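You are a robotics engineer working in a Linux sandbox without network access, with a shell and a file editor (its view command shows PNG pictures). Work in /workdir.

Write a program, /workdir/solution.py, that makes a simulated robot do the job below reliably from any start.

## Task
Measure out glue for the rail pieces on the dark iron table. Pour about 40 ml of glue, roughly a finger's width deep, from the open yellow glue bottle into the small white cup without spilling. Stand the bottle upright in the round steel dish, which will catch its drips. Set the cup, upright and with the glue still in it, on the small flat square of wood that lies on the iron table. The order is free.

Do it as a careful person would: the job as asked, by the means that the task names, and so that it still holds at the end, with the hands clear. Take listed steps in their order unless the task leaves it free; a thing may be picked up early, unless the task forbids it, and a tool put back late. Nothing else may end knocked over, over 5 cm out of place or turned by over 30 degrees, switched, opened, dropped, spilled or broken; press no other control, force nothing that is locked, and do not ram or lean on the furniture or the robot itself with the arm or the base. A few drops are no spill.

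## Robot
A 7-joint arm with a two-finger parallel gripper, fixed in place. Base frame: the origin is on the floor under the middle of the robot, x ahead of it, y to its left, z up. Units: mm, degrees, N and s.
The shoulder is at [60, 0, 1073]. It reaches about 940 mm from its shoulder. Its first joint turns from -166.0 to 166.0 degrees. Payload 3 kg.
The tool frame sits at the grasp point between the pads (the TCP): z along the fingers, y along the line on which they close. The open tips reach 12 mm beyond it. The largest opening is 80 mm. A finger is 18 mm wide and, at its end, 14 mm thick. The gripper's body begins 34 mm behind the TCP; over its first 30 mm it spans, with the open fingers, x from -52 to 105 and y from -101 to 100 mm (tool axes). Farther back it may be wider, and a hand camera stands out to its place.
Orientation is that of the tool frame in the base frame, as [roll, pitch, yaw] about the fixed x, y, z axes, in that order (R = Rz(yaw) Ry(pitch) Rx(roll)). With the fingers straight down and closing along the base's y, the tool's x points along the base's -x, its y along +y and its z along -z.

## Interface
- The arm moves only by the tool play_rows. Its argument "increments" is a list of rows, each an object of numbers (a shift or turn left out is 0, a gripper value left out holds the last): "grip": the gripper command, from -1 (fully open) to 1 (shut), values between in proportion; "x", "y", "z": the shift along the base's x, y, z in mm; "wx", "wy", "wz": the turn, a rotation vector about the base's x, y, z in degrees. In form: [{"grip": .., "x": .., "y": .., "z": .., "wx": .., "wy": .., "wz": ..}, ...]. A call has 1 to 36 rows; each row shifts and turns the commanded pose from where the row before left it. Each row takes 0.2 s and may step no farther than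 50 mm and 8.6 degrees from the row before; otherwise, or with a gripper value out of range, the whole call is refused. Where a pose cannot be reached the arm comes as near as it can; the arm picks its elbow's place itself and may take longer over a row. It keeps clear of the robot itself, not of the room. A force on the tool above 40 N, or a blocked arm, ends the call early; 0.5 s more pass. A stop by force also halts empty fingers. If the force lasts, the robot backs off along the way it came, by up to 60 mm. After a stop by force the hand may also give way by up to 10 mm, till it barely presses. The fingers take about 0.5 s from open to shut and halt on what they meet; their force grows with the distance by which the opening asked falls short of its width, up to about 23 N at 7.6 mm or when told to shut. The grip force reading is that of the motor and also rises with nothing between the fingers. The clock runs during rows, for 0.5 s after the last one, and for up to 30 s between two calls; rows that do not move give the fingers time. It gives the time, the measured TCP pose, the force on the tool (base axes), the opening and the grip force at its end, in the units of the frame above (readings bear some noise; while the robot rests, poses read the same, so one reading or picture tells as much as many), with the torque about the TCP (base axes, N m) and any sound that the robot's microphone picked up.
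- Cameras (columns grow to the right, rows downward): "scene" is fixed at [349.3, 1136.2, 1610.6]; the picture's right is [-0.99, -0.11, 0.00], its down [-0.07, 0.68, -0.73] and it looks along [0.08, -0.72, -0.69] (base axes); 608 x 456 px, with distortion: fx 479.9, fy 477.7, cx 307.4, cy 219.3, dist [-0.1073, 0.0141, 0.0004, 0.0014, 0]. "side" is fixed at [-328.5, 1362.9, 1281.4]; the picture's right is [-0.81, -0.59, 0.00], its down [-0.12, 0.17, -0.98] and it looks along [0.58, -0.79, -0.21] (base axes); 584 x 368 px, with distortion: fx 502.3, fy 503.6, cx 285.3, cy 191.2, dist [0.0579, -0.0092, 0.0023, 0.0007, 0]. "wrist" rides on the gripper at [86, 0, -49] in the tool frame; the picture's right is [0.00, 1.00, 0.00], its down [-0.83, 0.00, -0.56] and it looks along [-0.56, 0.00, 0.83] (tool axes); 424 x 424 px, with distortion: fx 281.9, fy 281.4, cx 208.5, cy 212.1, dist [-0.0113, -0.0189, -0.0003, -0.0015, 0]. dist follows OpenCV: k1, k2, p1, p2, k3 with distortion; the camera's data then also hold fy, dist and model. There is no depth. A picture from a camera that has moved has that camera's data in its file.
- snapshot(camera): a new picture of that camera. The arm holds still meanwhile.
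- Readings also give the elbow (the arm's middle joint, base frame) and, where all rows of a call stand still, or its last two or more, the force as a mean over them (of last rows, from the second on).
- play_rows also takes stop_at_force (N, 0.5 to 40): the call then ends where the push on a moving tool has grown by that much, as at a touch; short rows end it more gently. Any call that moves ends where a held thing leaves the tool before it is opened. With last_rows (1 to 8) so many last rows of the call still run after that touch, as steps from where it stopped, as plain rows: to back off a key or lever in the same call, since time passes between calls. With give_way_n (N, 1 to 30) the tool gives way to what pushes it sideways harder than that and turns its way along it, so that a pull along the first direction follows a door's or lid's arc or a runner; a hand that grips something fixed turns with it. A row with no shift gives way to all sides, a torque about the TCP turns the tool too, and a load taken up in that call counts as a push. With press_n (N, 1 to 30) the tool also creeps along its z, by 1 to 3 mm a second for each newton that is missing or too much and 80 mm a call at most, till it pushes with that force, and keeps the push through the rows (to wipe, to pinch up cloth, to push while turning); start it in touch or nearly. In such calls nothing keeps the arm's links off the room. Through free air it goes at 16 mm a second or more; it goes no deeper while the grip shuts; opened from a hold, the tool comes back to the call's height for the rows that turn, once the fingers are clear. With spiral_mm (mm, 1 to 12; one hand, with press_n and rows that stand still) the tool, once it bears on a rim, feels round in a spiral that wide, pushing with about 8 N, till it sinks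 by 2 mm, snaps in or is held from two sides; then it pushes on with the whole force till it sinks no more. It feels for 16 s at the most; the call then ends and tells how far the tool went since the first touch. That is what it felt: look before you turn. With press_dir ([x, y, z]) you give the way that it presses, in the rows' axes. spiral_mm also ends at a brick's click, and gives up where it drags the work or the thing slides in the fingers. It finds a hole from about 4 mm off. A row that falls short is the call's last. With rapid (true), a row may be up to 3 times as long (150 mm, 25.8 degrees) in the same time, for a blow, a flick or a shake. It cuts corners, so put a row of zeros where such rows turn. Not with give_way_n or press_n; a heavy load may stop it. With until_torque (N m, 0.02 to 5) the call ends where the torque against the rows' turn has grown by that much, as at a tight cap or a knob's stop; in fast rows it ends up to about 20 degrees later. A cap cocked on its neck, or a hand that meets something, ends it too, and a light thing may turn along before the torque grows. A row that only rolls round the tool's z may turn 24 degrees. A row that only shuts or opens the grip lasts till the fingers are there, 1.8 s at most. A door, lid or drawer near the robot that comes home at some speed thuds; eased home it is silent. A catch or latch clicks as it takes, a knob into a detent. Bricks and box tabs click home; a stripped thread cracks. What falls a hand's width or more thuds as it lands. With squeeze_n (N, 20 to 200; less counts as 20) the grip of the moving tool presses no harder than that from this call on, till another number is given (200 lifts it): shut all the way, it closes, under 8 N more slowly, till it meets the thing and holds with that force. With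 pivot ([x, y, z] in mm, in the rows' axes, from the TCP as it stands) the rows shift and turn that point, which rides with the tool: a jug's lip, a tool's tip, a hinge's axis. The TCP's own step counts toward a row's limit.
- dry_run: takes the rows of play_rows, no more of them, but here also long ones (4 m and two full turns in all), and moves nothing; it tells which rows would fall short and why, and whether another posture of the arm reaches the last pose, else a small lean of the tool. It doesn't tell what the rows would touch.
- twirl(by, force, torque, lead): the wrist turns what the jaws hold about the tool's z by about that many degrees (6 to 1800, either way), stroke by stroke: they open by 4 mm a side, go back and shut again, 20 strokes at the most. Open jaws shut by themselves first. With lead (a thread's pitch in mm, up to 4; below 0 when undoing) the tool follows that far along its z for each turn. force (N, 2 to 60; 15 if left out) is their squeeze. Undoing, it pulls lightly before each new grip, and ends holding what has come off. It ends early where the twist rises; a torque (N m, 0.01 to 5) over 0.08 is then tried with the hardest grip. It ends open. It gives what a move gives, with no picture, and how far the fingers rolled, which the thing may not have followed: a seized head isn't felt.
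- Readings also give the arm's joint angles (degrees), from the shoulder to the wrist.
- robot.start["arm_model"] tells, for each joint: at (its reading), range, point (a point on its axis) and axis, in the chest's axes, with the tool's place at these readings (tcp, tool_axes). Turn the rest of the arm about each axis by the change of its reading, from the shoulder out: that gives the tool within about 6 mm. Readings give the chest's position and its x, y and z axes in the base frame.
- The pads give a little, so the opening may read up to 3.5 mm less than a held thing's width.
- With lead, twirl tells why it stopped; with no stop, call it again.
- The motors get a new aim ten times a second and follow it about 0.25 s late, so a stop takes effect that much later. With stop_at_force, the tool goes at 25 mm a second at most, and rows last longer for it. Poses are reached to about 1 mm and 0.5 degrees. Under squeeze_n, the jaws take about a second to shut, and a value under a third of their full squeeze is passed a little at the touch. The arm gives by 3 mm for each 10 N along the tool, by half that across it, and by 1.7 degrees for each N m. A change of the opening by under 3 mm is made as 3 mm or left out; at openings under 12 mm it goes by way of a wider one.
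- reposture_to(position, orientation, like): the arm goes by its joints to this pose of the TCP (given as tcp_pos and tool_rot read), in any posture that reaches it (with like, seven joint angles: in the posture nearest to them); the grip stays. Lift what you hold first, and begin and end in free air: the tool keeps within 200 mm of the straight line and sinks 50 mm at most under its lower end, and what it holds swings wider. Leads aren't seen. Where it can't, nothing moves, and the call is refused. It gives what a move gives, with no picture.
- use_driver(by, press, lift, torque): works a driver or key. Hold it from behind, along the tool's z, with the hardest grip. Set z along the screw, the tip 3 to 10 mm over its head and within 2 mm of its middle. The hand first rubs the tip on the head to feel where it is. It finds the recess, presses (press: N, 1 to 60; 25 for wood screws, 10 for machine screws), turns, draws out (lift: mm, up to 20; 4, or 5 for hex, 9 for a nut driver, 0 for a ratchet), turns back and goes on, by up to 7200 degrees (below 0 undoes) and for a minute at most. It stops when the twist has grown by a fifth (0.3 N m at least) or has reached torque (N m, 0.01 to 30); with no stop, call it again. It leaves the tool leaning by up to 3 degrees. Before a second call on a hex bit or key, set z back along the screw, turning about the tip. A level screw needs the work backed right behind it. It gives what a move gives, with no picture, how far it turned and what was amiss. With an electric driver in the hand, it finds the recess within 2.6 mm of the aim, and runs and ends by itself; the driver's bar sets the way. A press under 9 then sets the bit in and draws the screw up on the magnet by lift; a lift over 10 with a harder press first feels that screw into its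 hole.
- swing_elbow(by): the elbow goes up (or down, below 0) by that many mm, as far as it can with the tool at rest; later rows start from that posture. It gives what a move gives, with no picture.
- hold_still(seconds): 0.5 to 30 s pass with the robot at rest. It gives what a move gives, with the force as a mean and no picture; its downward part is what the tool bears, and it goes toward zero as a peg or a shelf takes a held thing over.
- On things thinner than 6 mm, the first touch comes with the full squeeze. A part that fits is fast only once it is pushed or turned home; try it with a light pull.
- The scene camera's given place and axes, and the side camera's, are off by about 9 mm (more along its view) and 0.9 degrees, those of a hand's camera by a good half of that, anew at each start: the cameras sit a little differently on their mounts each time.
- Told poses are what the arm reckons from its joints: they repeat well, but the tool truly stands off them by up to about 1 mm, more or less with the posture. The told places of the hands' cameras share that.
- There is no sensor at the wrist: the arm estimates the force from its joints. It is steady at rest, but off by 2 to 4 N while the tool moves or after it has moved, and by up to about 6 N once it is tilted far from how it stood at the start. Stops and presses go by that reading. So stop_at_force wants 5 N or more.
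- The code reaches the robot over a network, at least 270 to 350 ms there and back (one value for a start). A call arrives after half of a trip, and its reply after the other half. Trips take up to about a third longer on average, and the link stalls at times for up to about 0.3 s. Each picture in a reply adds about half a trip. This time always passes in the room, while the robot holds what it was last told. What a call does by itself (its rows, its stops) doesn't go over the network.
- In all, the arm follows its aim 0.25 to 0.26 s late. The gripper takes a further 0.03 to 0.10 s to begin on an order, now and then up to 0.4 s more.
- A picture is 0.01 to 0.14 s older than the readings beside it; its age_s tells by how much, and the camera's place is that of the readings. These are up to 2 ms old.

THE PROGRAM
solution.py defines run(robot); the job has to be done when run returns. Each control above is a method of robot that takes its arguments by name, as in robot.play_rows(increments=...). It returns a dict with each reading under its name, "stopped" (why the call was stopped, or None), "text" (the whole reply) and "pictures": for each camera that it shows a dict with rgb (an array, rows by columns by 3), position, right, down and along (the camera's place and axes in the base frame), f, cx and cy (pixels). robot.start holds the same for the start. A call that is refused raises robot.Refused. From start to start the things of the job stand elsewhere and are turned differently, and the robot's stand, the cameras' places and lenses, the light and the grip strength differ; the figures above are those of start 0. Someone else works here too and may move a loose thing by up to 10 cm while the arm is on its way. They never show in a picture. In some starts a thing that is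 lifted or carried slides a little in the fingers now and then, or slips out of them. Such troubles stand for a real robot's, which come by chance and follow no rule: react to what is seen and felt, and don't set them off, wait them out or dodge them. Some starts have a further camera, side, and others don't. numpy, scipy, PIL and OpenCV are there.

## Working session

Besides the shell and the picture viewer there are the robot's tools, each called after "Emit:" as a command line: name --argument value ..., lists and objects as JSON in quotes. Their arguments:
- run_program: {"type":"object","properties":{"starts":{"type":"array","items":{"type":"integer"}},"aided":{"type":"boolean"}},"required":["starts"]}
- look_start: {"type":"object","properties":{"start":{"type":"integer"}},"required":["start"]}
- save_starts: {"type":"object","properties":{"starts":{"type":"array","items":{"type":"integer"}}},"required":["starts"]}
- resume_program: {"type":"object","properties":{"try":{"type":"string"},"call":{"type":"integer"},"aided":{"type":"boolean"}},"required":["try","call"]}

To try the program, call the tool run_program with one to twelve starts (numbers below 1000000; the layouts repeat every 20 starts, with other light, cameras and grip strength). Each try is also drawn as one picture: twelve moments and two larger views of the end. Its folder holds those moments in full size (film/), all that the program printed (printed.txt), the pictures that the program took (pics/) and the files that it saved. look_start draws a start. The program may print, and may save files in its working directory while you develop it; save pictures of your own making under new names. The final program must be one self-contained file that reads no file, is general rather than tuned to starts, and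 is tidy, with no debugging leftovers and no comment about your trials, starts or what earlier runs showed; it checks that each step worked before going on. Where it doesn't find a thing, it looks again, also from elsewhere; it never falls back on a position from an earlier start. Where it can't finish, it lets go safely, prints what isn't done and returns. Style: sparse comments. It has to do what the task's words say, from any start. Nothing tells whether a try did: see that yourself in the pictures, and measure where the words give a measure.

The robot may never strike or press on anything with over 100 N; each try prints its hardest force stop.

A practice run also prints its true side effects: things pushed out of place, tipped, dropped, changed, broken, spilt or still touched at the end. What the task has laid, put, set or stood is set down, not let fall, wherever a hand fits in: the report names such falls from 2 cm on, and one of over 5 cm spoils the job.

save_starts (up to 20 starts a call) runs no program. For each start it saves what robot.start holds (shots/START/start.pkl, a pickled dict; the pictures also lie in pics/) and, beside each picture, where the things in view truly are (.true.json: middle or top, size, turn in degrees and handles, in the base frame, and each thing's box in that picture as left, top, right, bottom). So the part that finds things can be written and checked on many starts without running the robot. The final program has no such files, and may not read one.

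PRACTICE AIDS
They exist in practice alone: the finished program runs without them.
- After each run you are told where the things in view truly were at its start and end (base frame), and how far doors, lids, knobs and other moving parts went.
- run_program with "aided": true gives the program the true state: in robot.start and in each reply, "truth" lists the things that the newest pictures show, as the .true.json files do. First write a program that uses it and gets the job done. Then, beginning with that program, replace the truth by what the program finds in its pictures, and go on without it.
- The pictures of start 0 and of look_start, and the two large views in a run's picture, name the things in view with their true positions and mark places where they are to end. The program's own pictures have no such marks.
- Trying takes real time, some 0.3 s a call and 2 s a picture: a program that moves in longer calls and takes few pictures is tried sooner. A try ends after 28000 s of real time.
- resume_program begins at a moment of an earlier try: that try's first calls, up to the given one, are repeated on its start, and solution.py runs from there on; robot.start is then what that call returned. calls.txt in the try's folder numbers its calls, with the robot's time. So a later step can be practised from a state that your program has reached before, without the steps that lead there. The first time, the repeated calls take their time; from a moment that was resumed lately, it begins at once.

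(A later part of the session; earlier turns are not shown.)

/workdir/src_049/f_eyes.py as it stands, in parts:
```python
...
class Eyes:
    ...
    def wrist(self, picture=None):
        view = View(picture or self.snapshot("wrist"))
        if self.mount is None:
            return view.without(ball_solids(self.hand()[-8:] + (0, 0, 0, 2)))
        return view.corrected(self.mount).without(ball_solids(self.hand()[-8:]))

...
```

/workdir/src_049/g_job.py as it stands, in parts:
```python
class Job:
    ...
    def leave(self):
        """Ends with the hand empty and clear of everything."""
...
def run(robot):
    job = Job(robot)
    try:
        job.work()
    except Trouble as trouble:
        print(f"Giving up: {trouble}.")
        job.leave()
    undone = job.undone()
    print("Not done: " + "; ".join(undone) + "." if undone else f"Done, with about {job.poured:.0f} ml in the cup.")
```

View /workdir/v/pads.png

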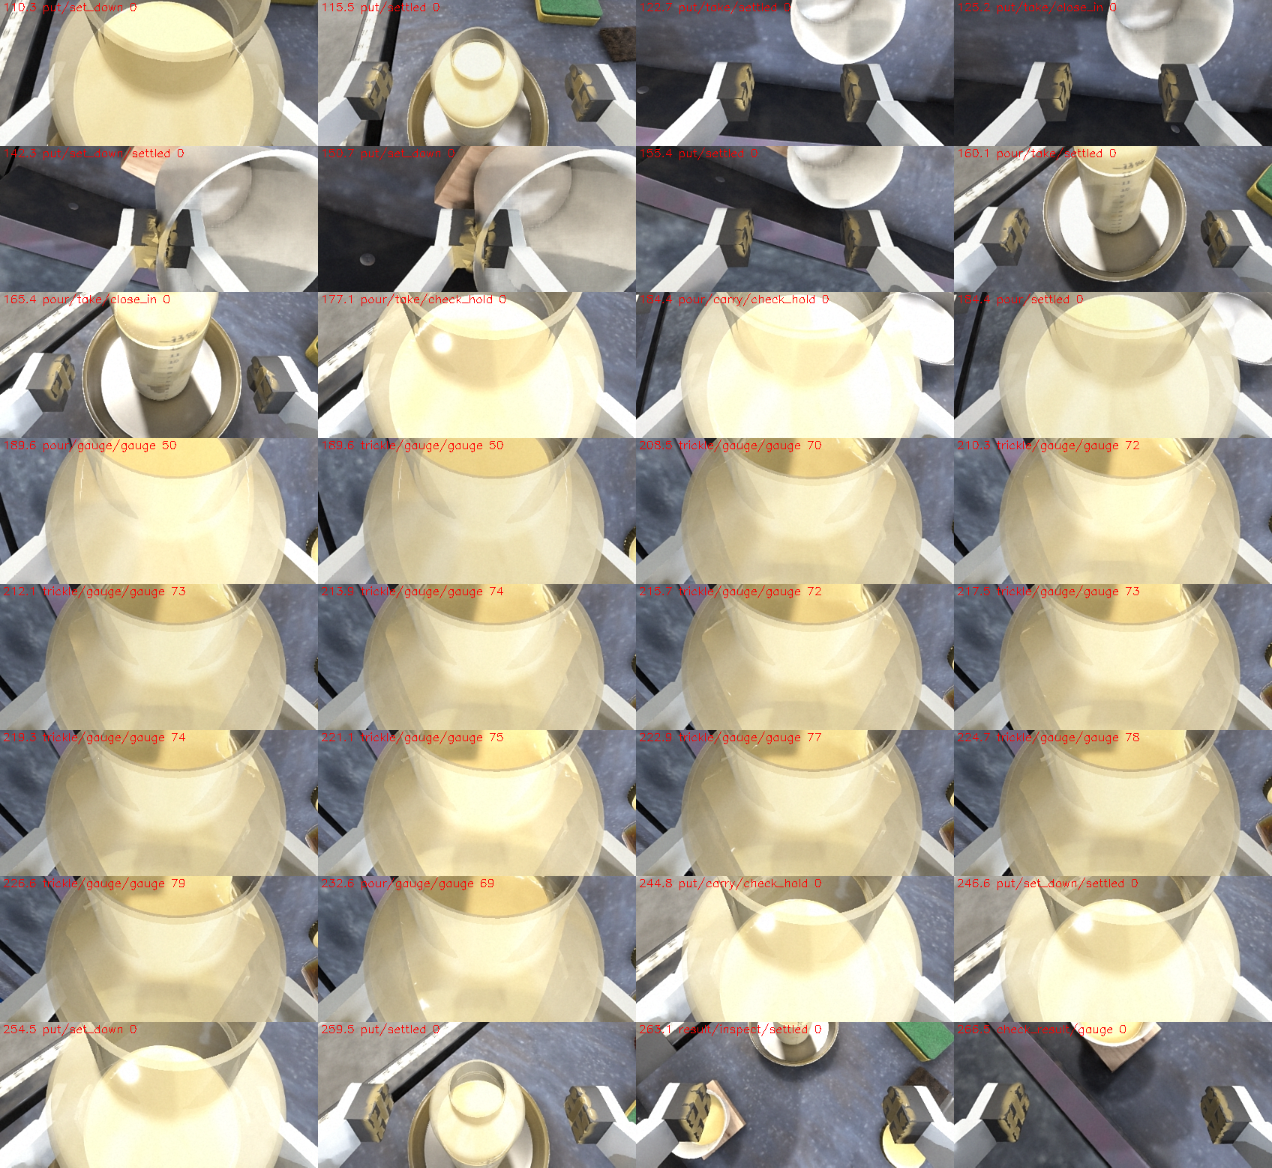

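```bash
cd /workdir && python - <<'E'
p='src/g_job.py';s=open(p).read()
s=s.replace("""        print(f"Giving up: {trouble}.")
        job.leave()
""","""        print(f"Giving up: {trouble}.")
    job.leave()
""")
open(p,'w').write(s)
E
cat src/*.py > solution.py && awk 'length>120' solution.py | wc -l && diff keep_049.py solution.py; rm -rf runs/*/pics
```

```text
0
689c689
<         reach, heading, rise = grid((0, 20, 40, 60, 80), np.arange(0, 360, 15), (0, 20)).T
---
>         reach, heading, rise = grid(np.arange(0, 161, 20), np.arange(0, 360, 15), (0, 20)).T
692c692
<         paths = between([np.broadcast_to(pose, outs.shape), outs, raised(outs, 150)], (4, 12))
---
>         paths = between([np.broadcast_to(pose, outs.shape), outs, raised(outs, 150)], (8, 12))
694c694
<         cost += self.hand_cost(paths[:, 3:], balls, cylinders, 15, table=False)
---
>         cost += self.hand_cost(paths[:, 7:], balls, cylinders, 15, table=False)
843c843
<     return backed(grips, 44, np.interp(grips[..., 5], (34, 55), (12, 27)))
---
>     return backed(grips, 44, np.interp(grips[..., 5], (22, 34, 55), (6, 12, 27)))
848c848
<     pitches = (103, 97, 91, 85, 78, 70, 62, 55, 48, 42, 34) if crowded else (85, 70, 55, 42, 34)
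---
>     pitches = (103, 97, 91, 85, 78, 70, 62, 55, 48, 42, 34, 28, 22) if crowded else (85, 70, 55, 42, 34)
850c850
<     depth, slope = np.interp(pitch, (34, 55), (8, 11))[:, None], (CUP_R - CUP_FOOT_R) / CUP_H
---
>     depth, slope = np.interp(pitch, (22, 34, 55), (3, 8, 11))[:, None], (CUP_R - CUP_FOOT_R) / CUP_H
1636c1636
<         job.leave()
---
>     job.leave()
```

Emit:
run_program --starts '[4100,4105,4109,4111,4112,4113,4114,4117,4118,4104,4125,4138]'

```text
start 4100: the program ran to its end; ended at 200 s after 150 calls; force stops 0; side effects: none; picture: runs/051_start4100/film.png
truly, at the start (base frame, mm): glue bottle middle [777.0, 374.0, 944.0], turned 29.0 degrees; glue cup middle [664.0, 372.0, 886.0], turned -178.0 degrees; steel parts dish middle [418.0, 681.0, 881.0], turned -164.0 degrees; rail offcut middle [506.0, 374.0, 870.0], turned 4.0 degrees; red nozzle cover middle [670.0, 173.0, 907.0], turned 90.0 degrees; nozzle cap middle [670.0, 173.0, 886.0], turned 90.0 degrees; fence middle [699.0, 256.0, 891.0], slid to 0.0 (shut -920.0, open 570.0)
truly, at the end (base frame, mm): glue bottle middle [415.0, 685.0, 958.0], turned 75.0 degrees; glue cup middle [507.0, 376.0, 906.0], turned -176.0 degrees; steel parts dish middle [418.0, 681.0, 881.0], turned -164.0 degrees; rail offcut middle [506.0, 374.0, 870.0], turned 4.0 degrees; red nozzle cover middle [670.0, 173.0, 907.0], turned 90.0 degrees; fence middle [699.0, 256.0, 891.0], slid to 0.0 (shut -920.0, open 570.0); nozzle cap middle [670.0, 173.0, 886.0], turned 90.0 degrees; upper right bar clamp tail stop middle [882.0, 464.0, 986.0], slid to 0.0 (shut -337.0, open 180.0)
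truly, parts that move: fence slides from -920 (shut) to 570 (open) mm: 0 at the start, 0 to 0 on the way, 0 at the end; upper right bar clamp tail stop slides from -337 (shut) to 180 (open) mm: 0 at the start, 0 to 0 on the way, 0 at the end; upper right bar clamp pull pin slides from 0 (shut) to 7 (open) mm: -0 at the start, -0 to -0 on the way, -0 at the end; middle bar clamp pull pin slides from 0 (shut) to 7 (open) mm: -0 at the start, -0 to -0 on the way, -0 at the end; middle bar clamp tail stop slides from -337 (shut) to 180 (open) mm: 0 at the start, 0 to 0 on the way, 0 at the end; fence lock lever turns from 0 (shut) to 75 (open) degrees: -0 at the start, -0 to -0 on the way, -0 at the end
Done, with about 38 ml in the cup.

start 4105: the program ran to its end; ended at 304 s after 216 calls; force stops 0; side effects: none; picture: runs/051_start4105/film.png
truly, at the start (base frame, mm): glue bottle middle [709.0, 465.0, 944.0], turned -18.0 degrees; glue cup middle [572.0, 446.0, 886.0], turned 121.0 degrees; steel parts dish middle [231.0, 383.0, 881.0], turned -15.0 degrees; rail offcut middle [453.0, 231.0, 870.0], turned 95.0 degrees; wax sponge middle [297.0, 552.0, 876.0]
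truly, at the end (base frame, mm): glue bottle middle [231.0, 384.0, 958.0], turned 30.0 degrees; glue cup middle [453.0, 232.0, 906.0], turned 119.0 degrees; steel parts dish middle [231.0, 383.0, 881.0], turned -15.0 degrees; rail offcut middle [453.0, 231.0, 870.0], turned 95.0 degrees; red nozzle cover middle [741.0, 207.0, 907.0], turned 135.0 degrees; fence middle [702.0, 286.0, 891.0], slid to 0.0 (shut -920.0, open 570.0); nozzle cap middle [741.0, 207.0, 886.0], turned 135.0 degrees
truly, parts that move: upper right bar clamp tail stop slides from -337 (shut) to 180 (open) mm: 0 at the start, 0 to 0 on the way, 0 at the end; fence slides from -920 (shut) to 570 (open) mm: 0 at the start, 0 to 0 on the way, 0 at the end; upper right bar clamp pull pin slides from 0 (shut) to 7 (open) mm: -0 at the start, -0 to -0 on the way, -0 at the end; middle bar clamp pull pin slides from 0 (shut) to 7 (open) mm: -0 at the start, -0 to -0 on the way, -0 at the end; right bar clamp pull pin slides from 0 (shut) to 7 (open) mm: -0 at the start, -0 to -0 on the way, -0 at the end; right bar clamp tail stop slides from -337 (shut) to 180 (open) mm: 0 at the start, 0 to 0 on the way, 0 at the end; middle bar clamp tail stop slides from -337 (shut) to 180 (open) mm: 0 at the start, 0 to 0 on the way, 0 at the end
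Trying again: there is no clear way to the cup.
Done, with about 43 ml in the cup.

start 4109: the program ran to its end; ended at 183 s after 133 calls; force stops 0; side effects: none; picture: runs/051_start4109/film.png
truly, at the start (base frame, mm): glue bottle middle [812.0, 348.0, 944.0], turned 29.0 degrees; glue cup middle [580.0, 418.0, 886.0], turned -49.0 degrees; steel parts dish middle [426.0, 633.0, 881.0], turned 67.0 degrees; rail offcut middle [391.0, 466.0, 870.0], turned -115.0 degrees; red nozzle cover middle [670.0, 173.0, 907.0], turned 90.0 degrees; nozzle cap middle [670.0, 173.0, 886.0], turned 90.0 degrees; fence middle [699.0, 256.0, 891.0], slid to -0.0 (shut -920.0, open 570.0); middle bar clamp pull pin middle [873.0, 52.0, 964.0], slid to -0.0 (shut 0.0, open 7.0)
truly, at the end (base frame, mm): glue bottle middle [428.0, 638.0, 958.0], turned 61.0 degrees; glue cup middle [391.0, 465.0, 906.0], turned -48.0 degrees; steel parts dish middle [426.0, 633.0, 881.0], turned 67.0 degrees; rail offcut middle [391.0, 466.0, 870.0], turned -115.0 degrees
truly, parts that move: fence slides from -920 (shut) to 570 (open) mm: -0 at the start, -0 to -0 on the way, -0 at the end; middle bar clamp pull pin slides from 0 (shut) to 7 (open) mm: -0 at the start, -0 to -0 on the way, -0 at the end; upper right bar clamp tail stop slides from -337 (shut) to 180 (open) mm: 0 at the start, 0 to 0 on the way, 0 at the end; upper right bar clamp pull pin slides from 0 (shut) to 7 (open) mm: -0 at the start, -0 to -0 on the way, -0 at the end; fence lock lever turns from 0 (shut) to 75 (open) degrees: -0 at the start, -0 to -0 on the way, -0 at the end; middle bar clamp tail stop slides from -337 (shut) to 180 (open) mm: 0 at the start, 0 to 0 on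 the way, 0 at the end
Done, with about 43 ml in the cup.

start 4111: the program ran to its end; ended at 208 s after 148 calls; force stops 0; side effects: none; picture: runs/051_start4111/film.png
truly, at the start (base frame, mm): glue bottle middle [757.0, -337.0, 944.0], turned -146.0 degrees; glue cup middle [710.0, -231.0, 886.0], turned 72.0 degrees; steel parts dish middle [686.0, 45.0, 881.0], turned 126.0 degrees; rail offcut middle [513.0, -77.0, 870.0], turned -38.0 degrees
truly, at the end (base frame, mm): glue bottle middle [685.0, 40.0, 958.0], turned -175.0 degrees; glue cup middle [518.0, -69.0, 906.0], turned -141.0 degrees; steel parts dish middle [686.0, 45.0, 881.0], turned 126.0 degrees; rail offcut middle [513.0, -77.0, 870.0], turned -38.0 degrees
truly, parts that move: upper right bar clamp tail stop slides from -337 (shut) to 180 (open) mm: 0 at the start, 0 to 0 on the way, 0 at the end; fence slides from -920 (shut) to 570 (open) mm: 0 at the start, 0 to 0 on the way, -0 at the end; upper right bar clamp pull pin slides from 0 (shut) to 7 (open) mm: -0 at the start, -0 to -0 on the way, -0 at the end; middle bar clamp pull pin slides from 0 (shut) to 7 (open) mm: -0 at the start, -0 to -0 on the way, -0 at the end; middle bar clamp tail stop slides from -337 (shut) to 180 (open) mm: 0 at the start, 0 to 0 on the way, 0 at the end; fence lock lever turns from 0 (shut) to 75 (open) degrees: -0 at the start, -0 to -0 on the way, -0 at the end
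Done, with about 43 ml in the cup.

start 4112: the program ran to its end; ended at 331 s after 229 calls; force stops 0; side effects: none; picture: runs/051_start4112/film.png
truly, at the start (base frame, mm): glue bottle middle [572.0, 414.0, 944.0], turned 16.0 degrees; glue cup middle [687.0, 419.0, 886.0], turned -107.0 degrees; steel parts dish middle [434.0, 580.0, 881.0], turned 117.0 degrees; rail offcut middle [447.0, 385.0, 870.0], turned -5.0 degrees; red nozzle cover middle [670.0, 173.0, 907.0], turned 90.0 degrees; nozzle cap middle [670.0, 173.0, 886.0], turned 90.0 degrees; fence middle [699.0, 256.0, 891.0], slid to 0.0 (shut -920.0, open 570.0); fence lock lever middle [197.0, 256.0, 777.0], turned to -0.0 degrees (shut 0.0, open 75.0)
truly, at the end (base frame, mm): glue bottle middle [436.0, 578.0, 958.0], turned 30.0 degrees; glue cup middle [445.0, 386.0, 906.0], turned -79.0 degrees; steel parts dish middle [434.0, 580.0, 881.0], turned 117.0 degrees; rail offcut middle [447.0, 385.0, 870.0], turned -5.0 degrees; red nozzle cover middle [670.0, 173.0, 907.0], turned 90.0 degrees; fence middle [699.0, 256.0, 891.0], slid to 0.0 (shut -920.0, open 570.0)
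truly, parts that move: fence slides from -920 (shut) to 570 (open) mm: 0 at the start, 0 to 0 on the way, 0 at the end; fence lock lever turns from 0 (shut) to 75 (open) degrees: -0 at the start, -0 to -0 on the way, -0 at the end; upper right bar clamp tail stop slides from -337 (shut) to 180 (open) mm: 0 at the start, 0 to 0 on the way, 0 at the end; upper right bar clamp pull pin slides from 0 (shut) to 7 (open) mm: -0 at the start, -0 to -0 on the way, -0 at the end; middle bar clamp pull pin slides from 0 (shut) to 7 (open) mm: -0 at the start, -0 to -0 on the way, -0 at the end; middle bar clamp tail stop slides from -337 (shut) to 180 (open) mm: 0 at the start, 0 to 0 on the way, 0 at the end
Trying again: there is no clear way for the cup to the wood.
Trying again: a move was stopped: stopped in row 6: the held thing left the tool; the commanded pose is now the measured one.
Done, with about 41 ml in the cup.

start 4113: the program ran to its end; ended at 198 s after 149 calls; force stops 0; side effects: none; picture: runs/051_start4113/film.png
truly, at the start (base frame, mm): glue bottle middle [769.0, 306.0, 944.0], turned -156.0 degrees; glue cup middle [590.0, 429.0, 886.0], turned 94.0 degrees; steel parts dish middle [470.0, 604.0, 881.0], turned -146.0 degrees; rail offcut middle [446.0, 338.0, 870.0], turned 52.0 degrees; red nozzle cover middle [720.0, 123.0, 907.0], turned 90.0 degrees
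truly, at the end (base frame, mm): glue bottle middle [472.0, 607.0, 958.0], turned -140.0 degrees; glue cup middle [446.0, 338.0, 906.0], turned 58.0 degrees; steel parts dish middle [470.0, 604.0, 881.0], turned -146.0 degrees; rail offcut middle [446.0, 338.0, 870.0], turned 52.0 degrees
truly, parts that move: upper right bar clamp tail stop slides from -337 (shut) to 180 (open) mm: 0 at the start, 0 to 0 on the way, 0 at the end; fence slides from -920 (shut) to 570 (open) mm: 0 at the start, 0 to 0 on the way, 0 at the end; upper right bar clamp pull pin slides from 0 (shut) to 7 (open) mm: -0 at the start, -0 to -0 on the way, -0 at the end; middle bar clamp pull pin slides from 0 (shut) to 7 (open) mm: -0 at the start, -0 to -0 on the way, -0 at the end; fence lock lever turns from 0 (shut) to 75 (open) degrees: -0 at the start, -0 to -0 on the way, -0 at the end; middle bar clamp tail stop slides from -337 (shut) to 180 (open) mm: 0 at the start, 0 to 0 on the way, 0 at the end
Done, with about 45 ml in the cup.

start 4114: the program ran to its end; ended at 208 s after 144 calls; force stops 0; side effects: none; picture: runs/051_start4114/film.png
truly, at the start (base frame, mm): glue bottle middle [764.0, 154.0, 944.0], turned 124.0 degrees; glue cup middle [677.0, 434.0, 886.0], turned 21.0 degrees; steel parts dish middle [500.0, 570.0, 881.0], turned 90.0 degrees; rail offcut middle [501.0, 369.0, 870.0], turned 15.0 degrees
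truly, at the end (base frame, mm): glue bottle middle [500.0, 571.0, 958.0], turned -149.0 degrees; glue cup middle [500.0, 368.0, 906.0], turned 172.0 degrees; steel parts dish middle [500.0, 570.0, 881.0], turned 90.0 degrees; rail offcut middle [501.0, 369.0, 870.0], turned 15.0 degrees; red nozzle cover middle [670.0, 173.0, 907.0], turned 90.0 degrees; fence middle [699.0, 256.0, 891.0], slid to 0.0 (shut -920.0, open 570.0); nozzle cap middle [670.0, 173.0, 886.0], turned 90.0 degrees; upper right bar clamp tail stop middle [882.0, 464.0, 986.0], slid to 0.0 (shut -337.0, open 180.0)
truly, parts that move: upper right bar clamp tail stop slides from -337 (shut) to 180 (open) mm: 0 at the start, 0 to 0 on the way, 0 at the end; fence slides from -920 (shut) to 570 (open) mm: 0 at the start, 0 to 0 on the way, 0 at the end; upper right bar clamp pull pin slides from 0 (shut) to 7 (open) mm: -0 at the start, -0 to -0 on the way, -0 at the end; middle bar clamp pull pin slides from 0 (shut) to 7 (open) mm: -0 at the start, -0 to -0 on the way, -0 at the end; middle bar clamp tail stop slides from -337 (shut) to 180 (open) mm: 0 at the start, 0 to 0 on the way, 0 at the end; right bar clamp tail stop slides from -337 (shut) to 180 (open) mm: 0 at the start, 0 to 0 on the way, 0 at the end; fence lock lever turns from 0 (shut) to 75 (open) degrees: -0 at the start, -0 to -0 on the way, -0 at the end
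Done, with about 41 ml in the cup.

start 4117: the program ran to its end; ended at 272 s after 194 calls; force stops 0; side effects: none; picture: runs/051_start4117/film.png
truly, at the start (base frame, mm): glue bottle middle [748.0, -303.0, 944.0], turned 73.0 degrees; glue cup middle [709.0, -145.0, 886.0], turned 0.0 degrees; steel parts dish middle [685.0, 120.0, 881.0], turned 100.0 degrees; rail offcut middle [564.0, -71.0, 870.0], turned 59.0 degrees
truly, at the end (base frame, mm): glue bottle middle [684.0, 122.0, 958.0], turned 144.0 degrees; glue cup middle [560.0, -69.0, 906.0], turned -19.0 degrees; steel parts dish middle [685.0, 120.0, 881.0], turned 100.0 degrees; rail offcut middle [565.0, -71.0, 870.0], turned 59.0 degrees; red nozzle cover middle [561.0, -387.0, 907.0], turned 45.0 degrees; fence middle [640.0, -348.0, 891.0], slid to 0.0 (shut -920.0, open 570.0); nozzle cap middle [561.0, -387.0, 886.0], turned 45.0 degrees; oil jar lid middle [849.0, -120.0, 865.0], turned 45.0 degrees
truly, parts that move: upper right bar clamp tail stop slides from -337 (shut) to 180 (open) mm: 0 at the start, 0 to 0 on the way, 0 at the end; fence slides from -920 (shut) to 570 (open) mm: 0 at the start, 0 to 0 on the way, 0 at the end; upper right bar clamp pull pin slides from 0 (shut) to 7 (open) mm: -0 at the start, -0 to -0 on the way, -0 at the end; fence lock lever turns from 0 (shut) to 75 (open) degrees: -0 at the start, -0 to -0 on the way, -0 at the end; middle bar clamp tail stop slides from -337 (shut) to 180 (open) mm: 0 at the start, 0 to 0 on the way, 0 at the end
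Trying again: the cup did not come to stand where it should.
Done, with about 44 ml in the cup.

start 4118: the program ran to its end; ended at 199 s after 149 calls; force stops 0; side effects: none; picture: runs/051_start4118/film.png
truly, at the start (base frame, mm): glue bottle middle [770.0, -312.0, 944.0], turned 21.0 degrees; glue cup middle [730.0, -201.0, 886.0], turned 129.0 degrees; steel parts dish middle [692.0, 45.0, 881.0], turned 110.0 degrees; rail offcut middle [543.0, -74.0, 870.0], turned 165.0 degrees
truly, at the end (base frame, mm): glue bottle middle [690.0, 47.0, 958.0], turned 113.0 degrees; glue cup middle [546.0, -69.0, 906.0], turned 170.0 degrees; steel parts dish middle [692.0, 45.0, 881.0], turned 110.0 degrees; rail offcut middle [543.0, -74.0, 870.0], turned 165.0 degrees; red nozzle cover middle [561.0, -387.0, 907.0], turned 45.0 degrees; fence middle [640.0, -348.0, 891.0], slid to 0.0 (shut -920.0, open 570.0)
truly, parts that move: upper right bar clamp tail stop slides from -337 (shut) to 180 (open) mm: 0 at the start, 0 to 0 on the way, 0 at the end; fence slides from -920 (shut) to 570 (open) mm: 0 at the start, 0 to 0 on the way, 0 at the end; upper right bar clamp pull pin slides from 0 (shut) to 7 (open) mm: -0 at the start, -0 to -0 on the way, -0 at the end; middle bar clamp pull pin slides from 0 (shut) to 7 (open) mm: -0 at the start, -0 to -0 on the way, -0 at the end; fence lock lever turns from 0 (shut) to 75 (open) degrees: -0 at the start, -0 to -0 on the way, -0 at the end; middle bar clamp tail stop slides from -337 (shut) to 180 (open) mm: 0 at the start, 0 to 0 on the way, 0 at the end
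Done, with about 44 ml in the cup.

start 4104: the program ran to its end; ended at 190 s after 139 calls; force stops 0; side effects: none; picture: runs/051_start4104/film.png
truly, at the start (base frame, mm): glue bottle middle [788.0, -364.0, 944.0], turned -114.0 degrees; glue cup middle [662.0, -197.0, 886.0], turned -62.0 degrees; steel parts dish middle [721.0, 104.0, 881.0], turned -52.0 degrees; rail offcut middle [542.0, 14.0, 870.0], turned 6.0 degrees
truly, at the end (base frame, mm): glue bottle middle [720.0, 104.0, 958.0], turned -120.0 degrees; glue cup middle [543.0, 19.0, 906.0], turned -60.0 degrees; steel parts dish middle [721.0, 104.0, 881.0], turned -52.0 degrees; rail offcut middle [542.0, 14.0, 870.0], turned 6.0 degrees
truly, parts that move: upper right bar clamp tail stop slides from -337 (shut) to 180 (open) mm: 0 at the start, 0 to 0 on the way, 0 at the end; fence slides from -920 (shut) to 570 (open) mm: 0 at the start, 0 to 0 on the way, 0 at the end; upper right bar clamp pull pin slides from 0 (shut) to 7 (open) mm: -0 at the start, -0 to -0 on the way, -0 at the end; middle bar clamp pull pin slides from 0 (shut) to 7 (open) mm: -0 at the start, -0 to -0 on the way, -0 at the end; fence lock lever turns from 0 (shut) to 75 (open) degrees: -0 at the start, -0 to -0 on the way, -0 at the end; middle bar clamp tail stop slides from -337 (shut) to 180 (open) mm: 0 at the start, 0 to 0 on the way, 0 at the end
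Done, with about 40 ml in the cup.

start 4125: the program ran to its end; ended at 207 s after 149 calls; force stops 0; side effects: none; picture: runs/051_start4125/film.png
truly, at the start (base frame, mm): glue bottle middle [709.0, 465.0, 944.0], turned -18.0 degrees; glue cup middle [572.0, 446.0, 886.0], turned 121.0 degrees; steel parts dish middle [231.0, 383.0, 881.0], turned -15.0 degrees; rail offcut middle [453.0, 231.0, 870.0], turned 95.0 degrees; fence lock lever middle [347.0, -69.0, 777.0], turned to -0.0 degrees (shut 0.0, open 75.0)
truly, at the end (base frame, mm): glue bottle middle [230.0, 384.0, 958.0], turned 40.0 degrees; glue cup middle [454.0, 231.0, 906.0], turned 71.0 degrees; steel parts dish middle [231.0, 383.0, 881.0], turned -15.0 degrees; rail offcut middle [453.0, 231.0, 870.0], turned 95.0 degrees; red nozzle cover middle [741.0, 207.0, 907.0], turned 135.0 degrees; fence middle [702.0, 286.0, 891.0], slid to 0.0 (shut -920.0, open 570.0); nozzle cap middle [741.0, 207.0, 886.0], turned 135.0 degrees
truly, parts that move: fence lock lever turns from 0 (shut) to 75 (open) degrees: -0 at the start, -0 to -0 on the way, -0 at the end; upper right bar clamp tail stop slides from -337 (shut) to 180 (open) mm: 0 at the start, 0 to 0 on the way, 0 at the end; fence slides from -920 (shut) to 570 (open) mm: 0 at the start, 0 to 0 on the way, 0 at the end; upper right bar clamp pull pin slides from 0 (shut) to 7 (open) mm: -0 at the start, -0 to -0 on the way, -0 at the end; middle bar clamp tail stop slides from -337 (shut) to 180 (open) mm: 0 at the start, 0 to 0 on the way, 0 at the end; right bar clamp pull pin slides from 0 (shut) to 7 (open) mm: -0 at the start, -0 to -0 on the way, -0 at the end; right bar clamp tail stop slides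 from -337 (shut) to 180 (open) mm: 0 at the start, 0 to 0 on the way, 0 at the end
Done, with about 41 ml in the cup.

start 4138: the program ran to its end; ended at 231 s after 166 calls; force stops 0; side effects: none; picture: runs/051_start4138/film.png
truly, at the start (base frame, mm): glue bottle middle [770.0, -312.0, 944.0], turned 21.0 degrees; glue cup middle [730.0, -201.0, 886.0], turned 129.0 degrees; steel parts dish middle [692.0, 45.0, 881.0], turned 110.0 degrees; rail offcut middle [543.0, -74.0, 870.0], turned 165.0 degrees; red nozzle cover middle [560.0, -387.0, 907.0], turned 45.0 degrees; nozzle cap middle [560.0, -387.0, 886.0], turned 45.0 degrees
truly, at the end (base frame, mm): glue bottle middle [690.0, 38.0, 958.0], turned 118.0 degrees; glue cup middle [544.0, -71.0, 906.0], turned 157.0 degrees; steel parts dish middle [692.0, 45.0, 881.0], turned 110.0 degrees; rail offcut middle [543.0, -74.0, 870.0], turned 165.0 degrees; red nozzle cover middle [560.0, -387.0, 907.0], turned 45.0 degrees; fence middle [640.0, -348.0, 891.0], slid to 0.0 (shut -920.0, open 570.0)
truly, parts that move: upper right bar clamp tail stop slides from -337 (shut) to 180 (open) mm: 0 at the start, 0 to 0 on the way, 0 at the end; fence slides from -920 (shut) to 570 (open) mm: 0 at the start, 0 to 0 on the way, 0 at the end; upper right bar clamp pull pin slides from 0 (shut) to 7 (open) mm: -0 at the start, -0 to -0 on the way, -0 at the end; middle bar clamp pull pin slides from 0 (shut) to 7 (open) mm: -0 at the start, -0 to -0 on the way, -0 at the end; middle bar clamp tail stop slides from -337 (shut) to 180 (open) mm: 0 at the start, 0 to 0 on the way, 0 at the end; fence lock lever turns from 0 (shut) to 75 (open) degrees: -0 at the start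, -0 to -0 on the way, -0 at the end
Done, with about 39 ml in the cup.
```

```bash
cd /workdir && cat > t_end.py <<'E'
import glob,cv2,sys,numpy as np
ims=[]
for d in sorted(glob.glob(f'runs/{sys.argv[1]}_*')):
    f=sorted(glob.glob(d+'/pics/*wrist.png'))
    import json
    rows=open(d+'/calls.txt').read().splitlines()
    best=f[-2] if len(sys.argv)<3 else f[-int(sys.argv[2])]
    im=cv2.imread(best)[90:330,90:330].copy();cv2.putText(im,d[-4:],(3,16),0,.6,(0,0,255),2);ims.append(im)
ims+=[0*ims[0]]*(-len(ims)%6)
cv2.imwrite('v/end.png',np.vstack([np.hstack(ims[i:i+6]) for i in range(0,len(ims),6)]))
E
ls runs/051_start4100/pics | grep png | tail -8; python t_end.py 051 3; sed -n 20,62p runs/051_start4117/calls.txt | tr '\n' ';'
```

```text
160_scene.png
162_wrist.png
163_scene.png
165_wrist.png
166_scene.png
167_wrist.png
168_wrist.png
169_wrist.png
20 39.2 s snapshot;21 40.8 s play_rows;22 41.1 s snapshot;23 42.8 s play_rows;24 43.1 s snapshot;25 44.6 s play_rows;26 44.9 s snapshot;27 46.5 s play_rows;28 48.2 s play_rows;29 50.9 s play_rows;30 51.9 s play_rows;31 52.3 s snapshot;32 52.8 s snapshot;33 54.6 s play_rows;34 55.0 s snapshot;35 55.5 s snapshot;36 60.6 s play_rows;37 60.9 s snapshot;38 61.4 s snapshot;39 63.6 s play_rows;40 65.3 s play_rows;41 68.0 s play_rows;42 69.1 s play_rows;43 70.5 s play_rows;44 75.5 s play_rows;45 76.8 s play_rows;46 79.2 s play_rows;47 81.6 s play_rows;48 88.5 s play_rows;49 88.9 s snapshot;50 92.1 s play_rows;51 92.5 s snapshot;52 98.7 s play_rows;53 99.0 s snapshot;54 99.5 s snapshot;55 101.3 s play_rows;56 101.6 s snapshot;57 103.2 s play_rows;58 103.5 s snapshot;59 105.1 s play_rows;60 105.4 s snapshot;61 107.0 s play_rows;62 107.4 s snapshot;
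```

View /workdir/v/end.png

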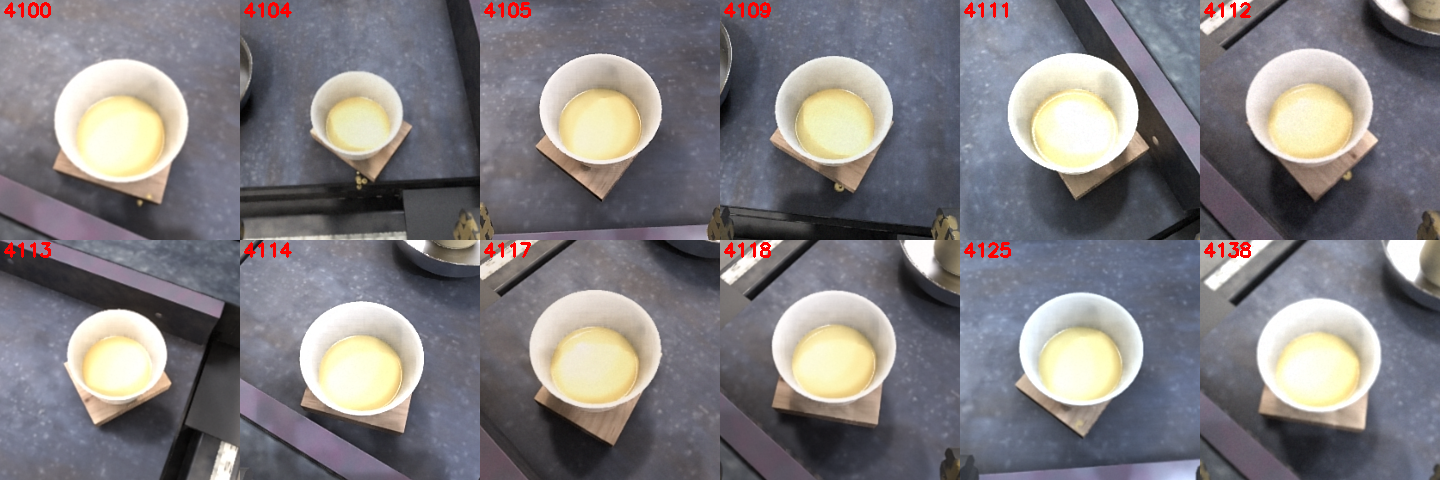

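View /workdir/runs/051_start4117/film.png

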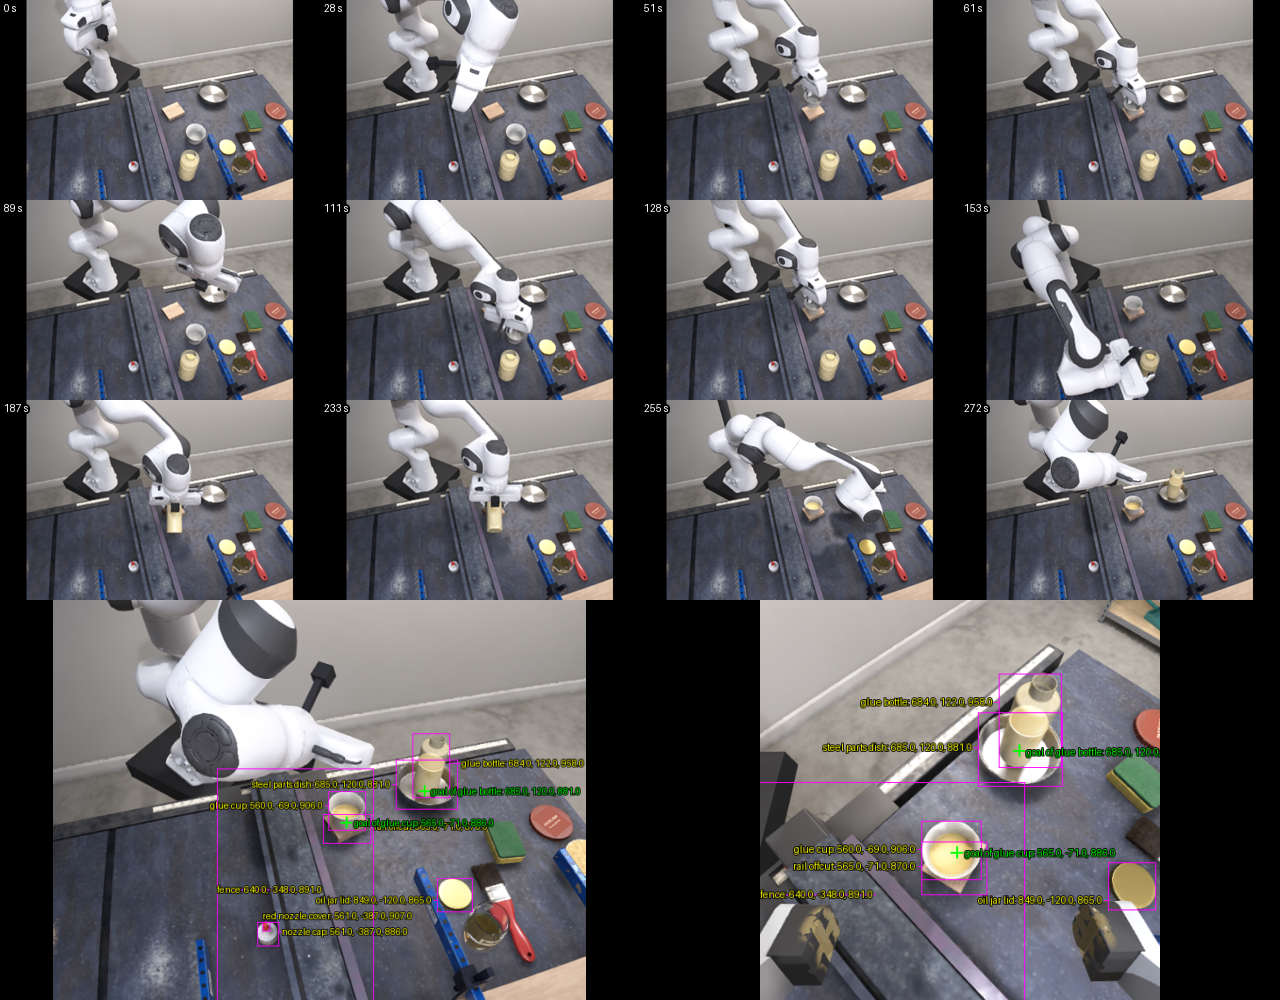

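```bash
cd /workdir && cp solution.py keep_051.py && mkdir -p keep4117 && cp -r runs/051_start4117/pics keep4117/ && rm -rf runs/*/pics
```

```text
(no output)
```

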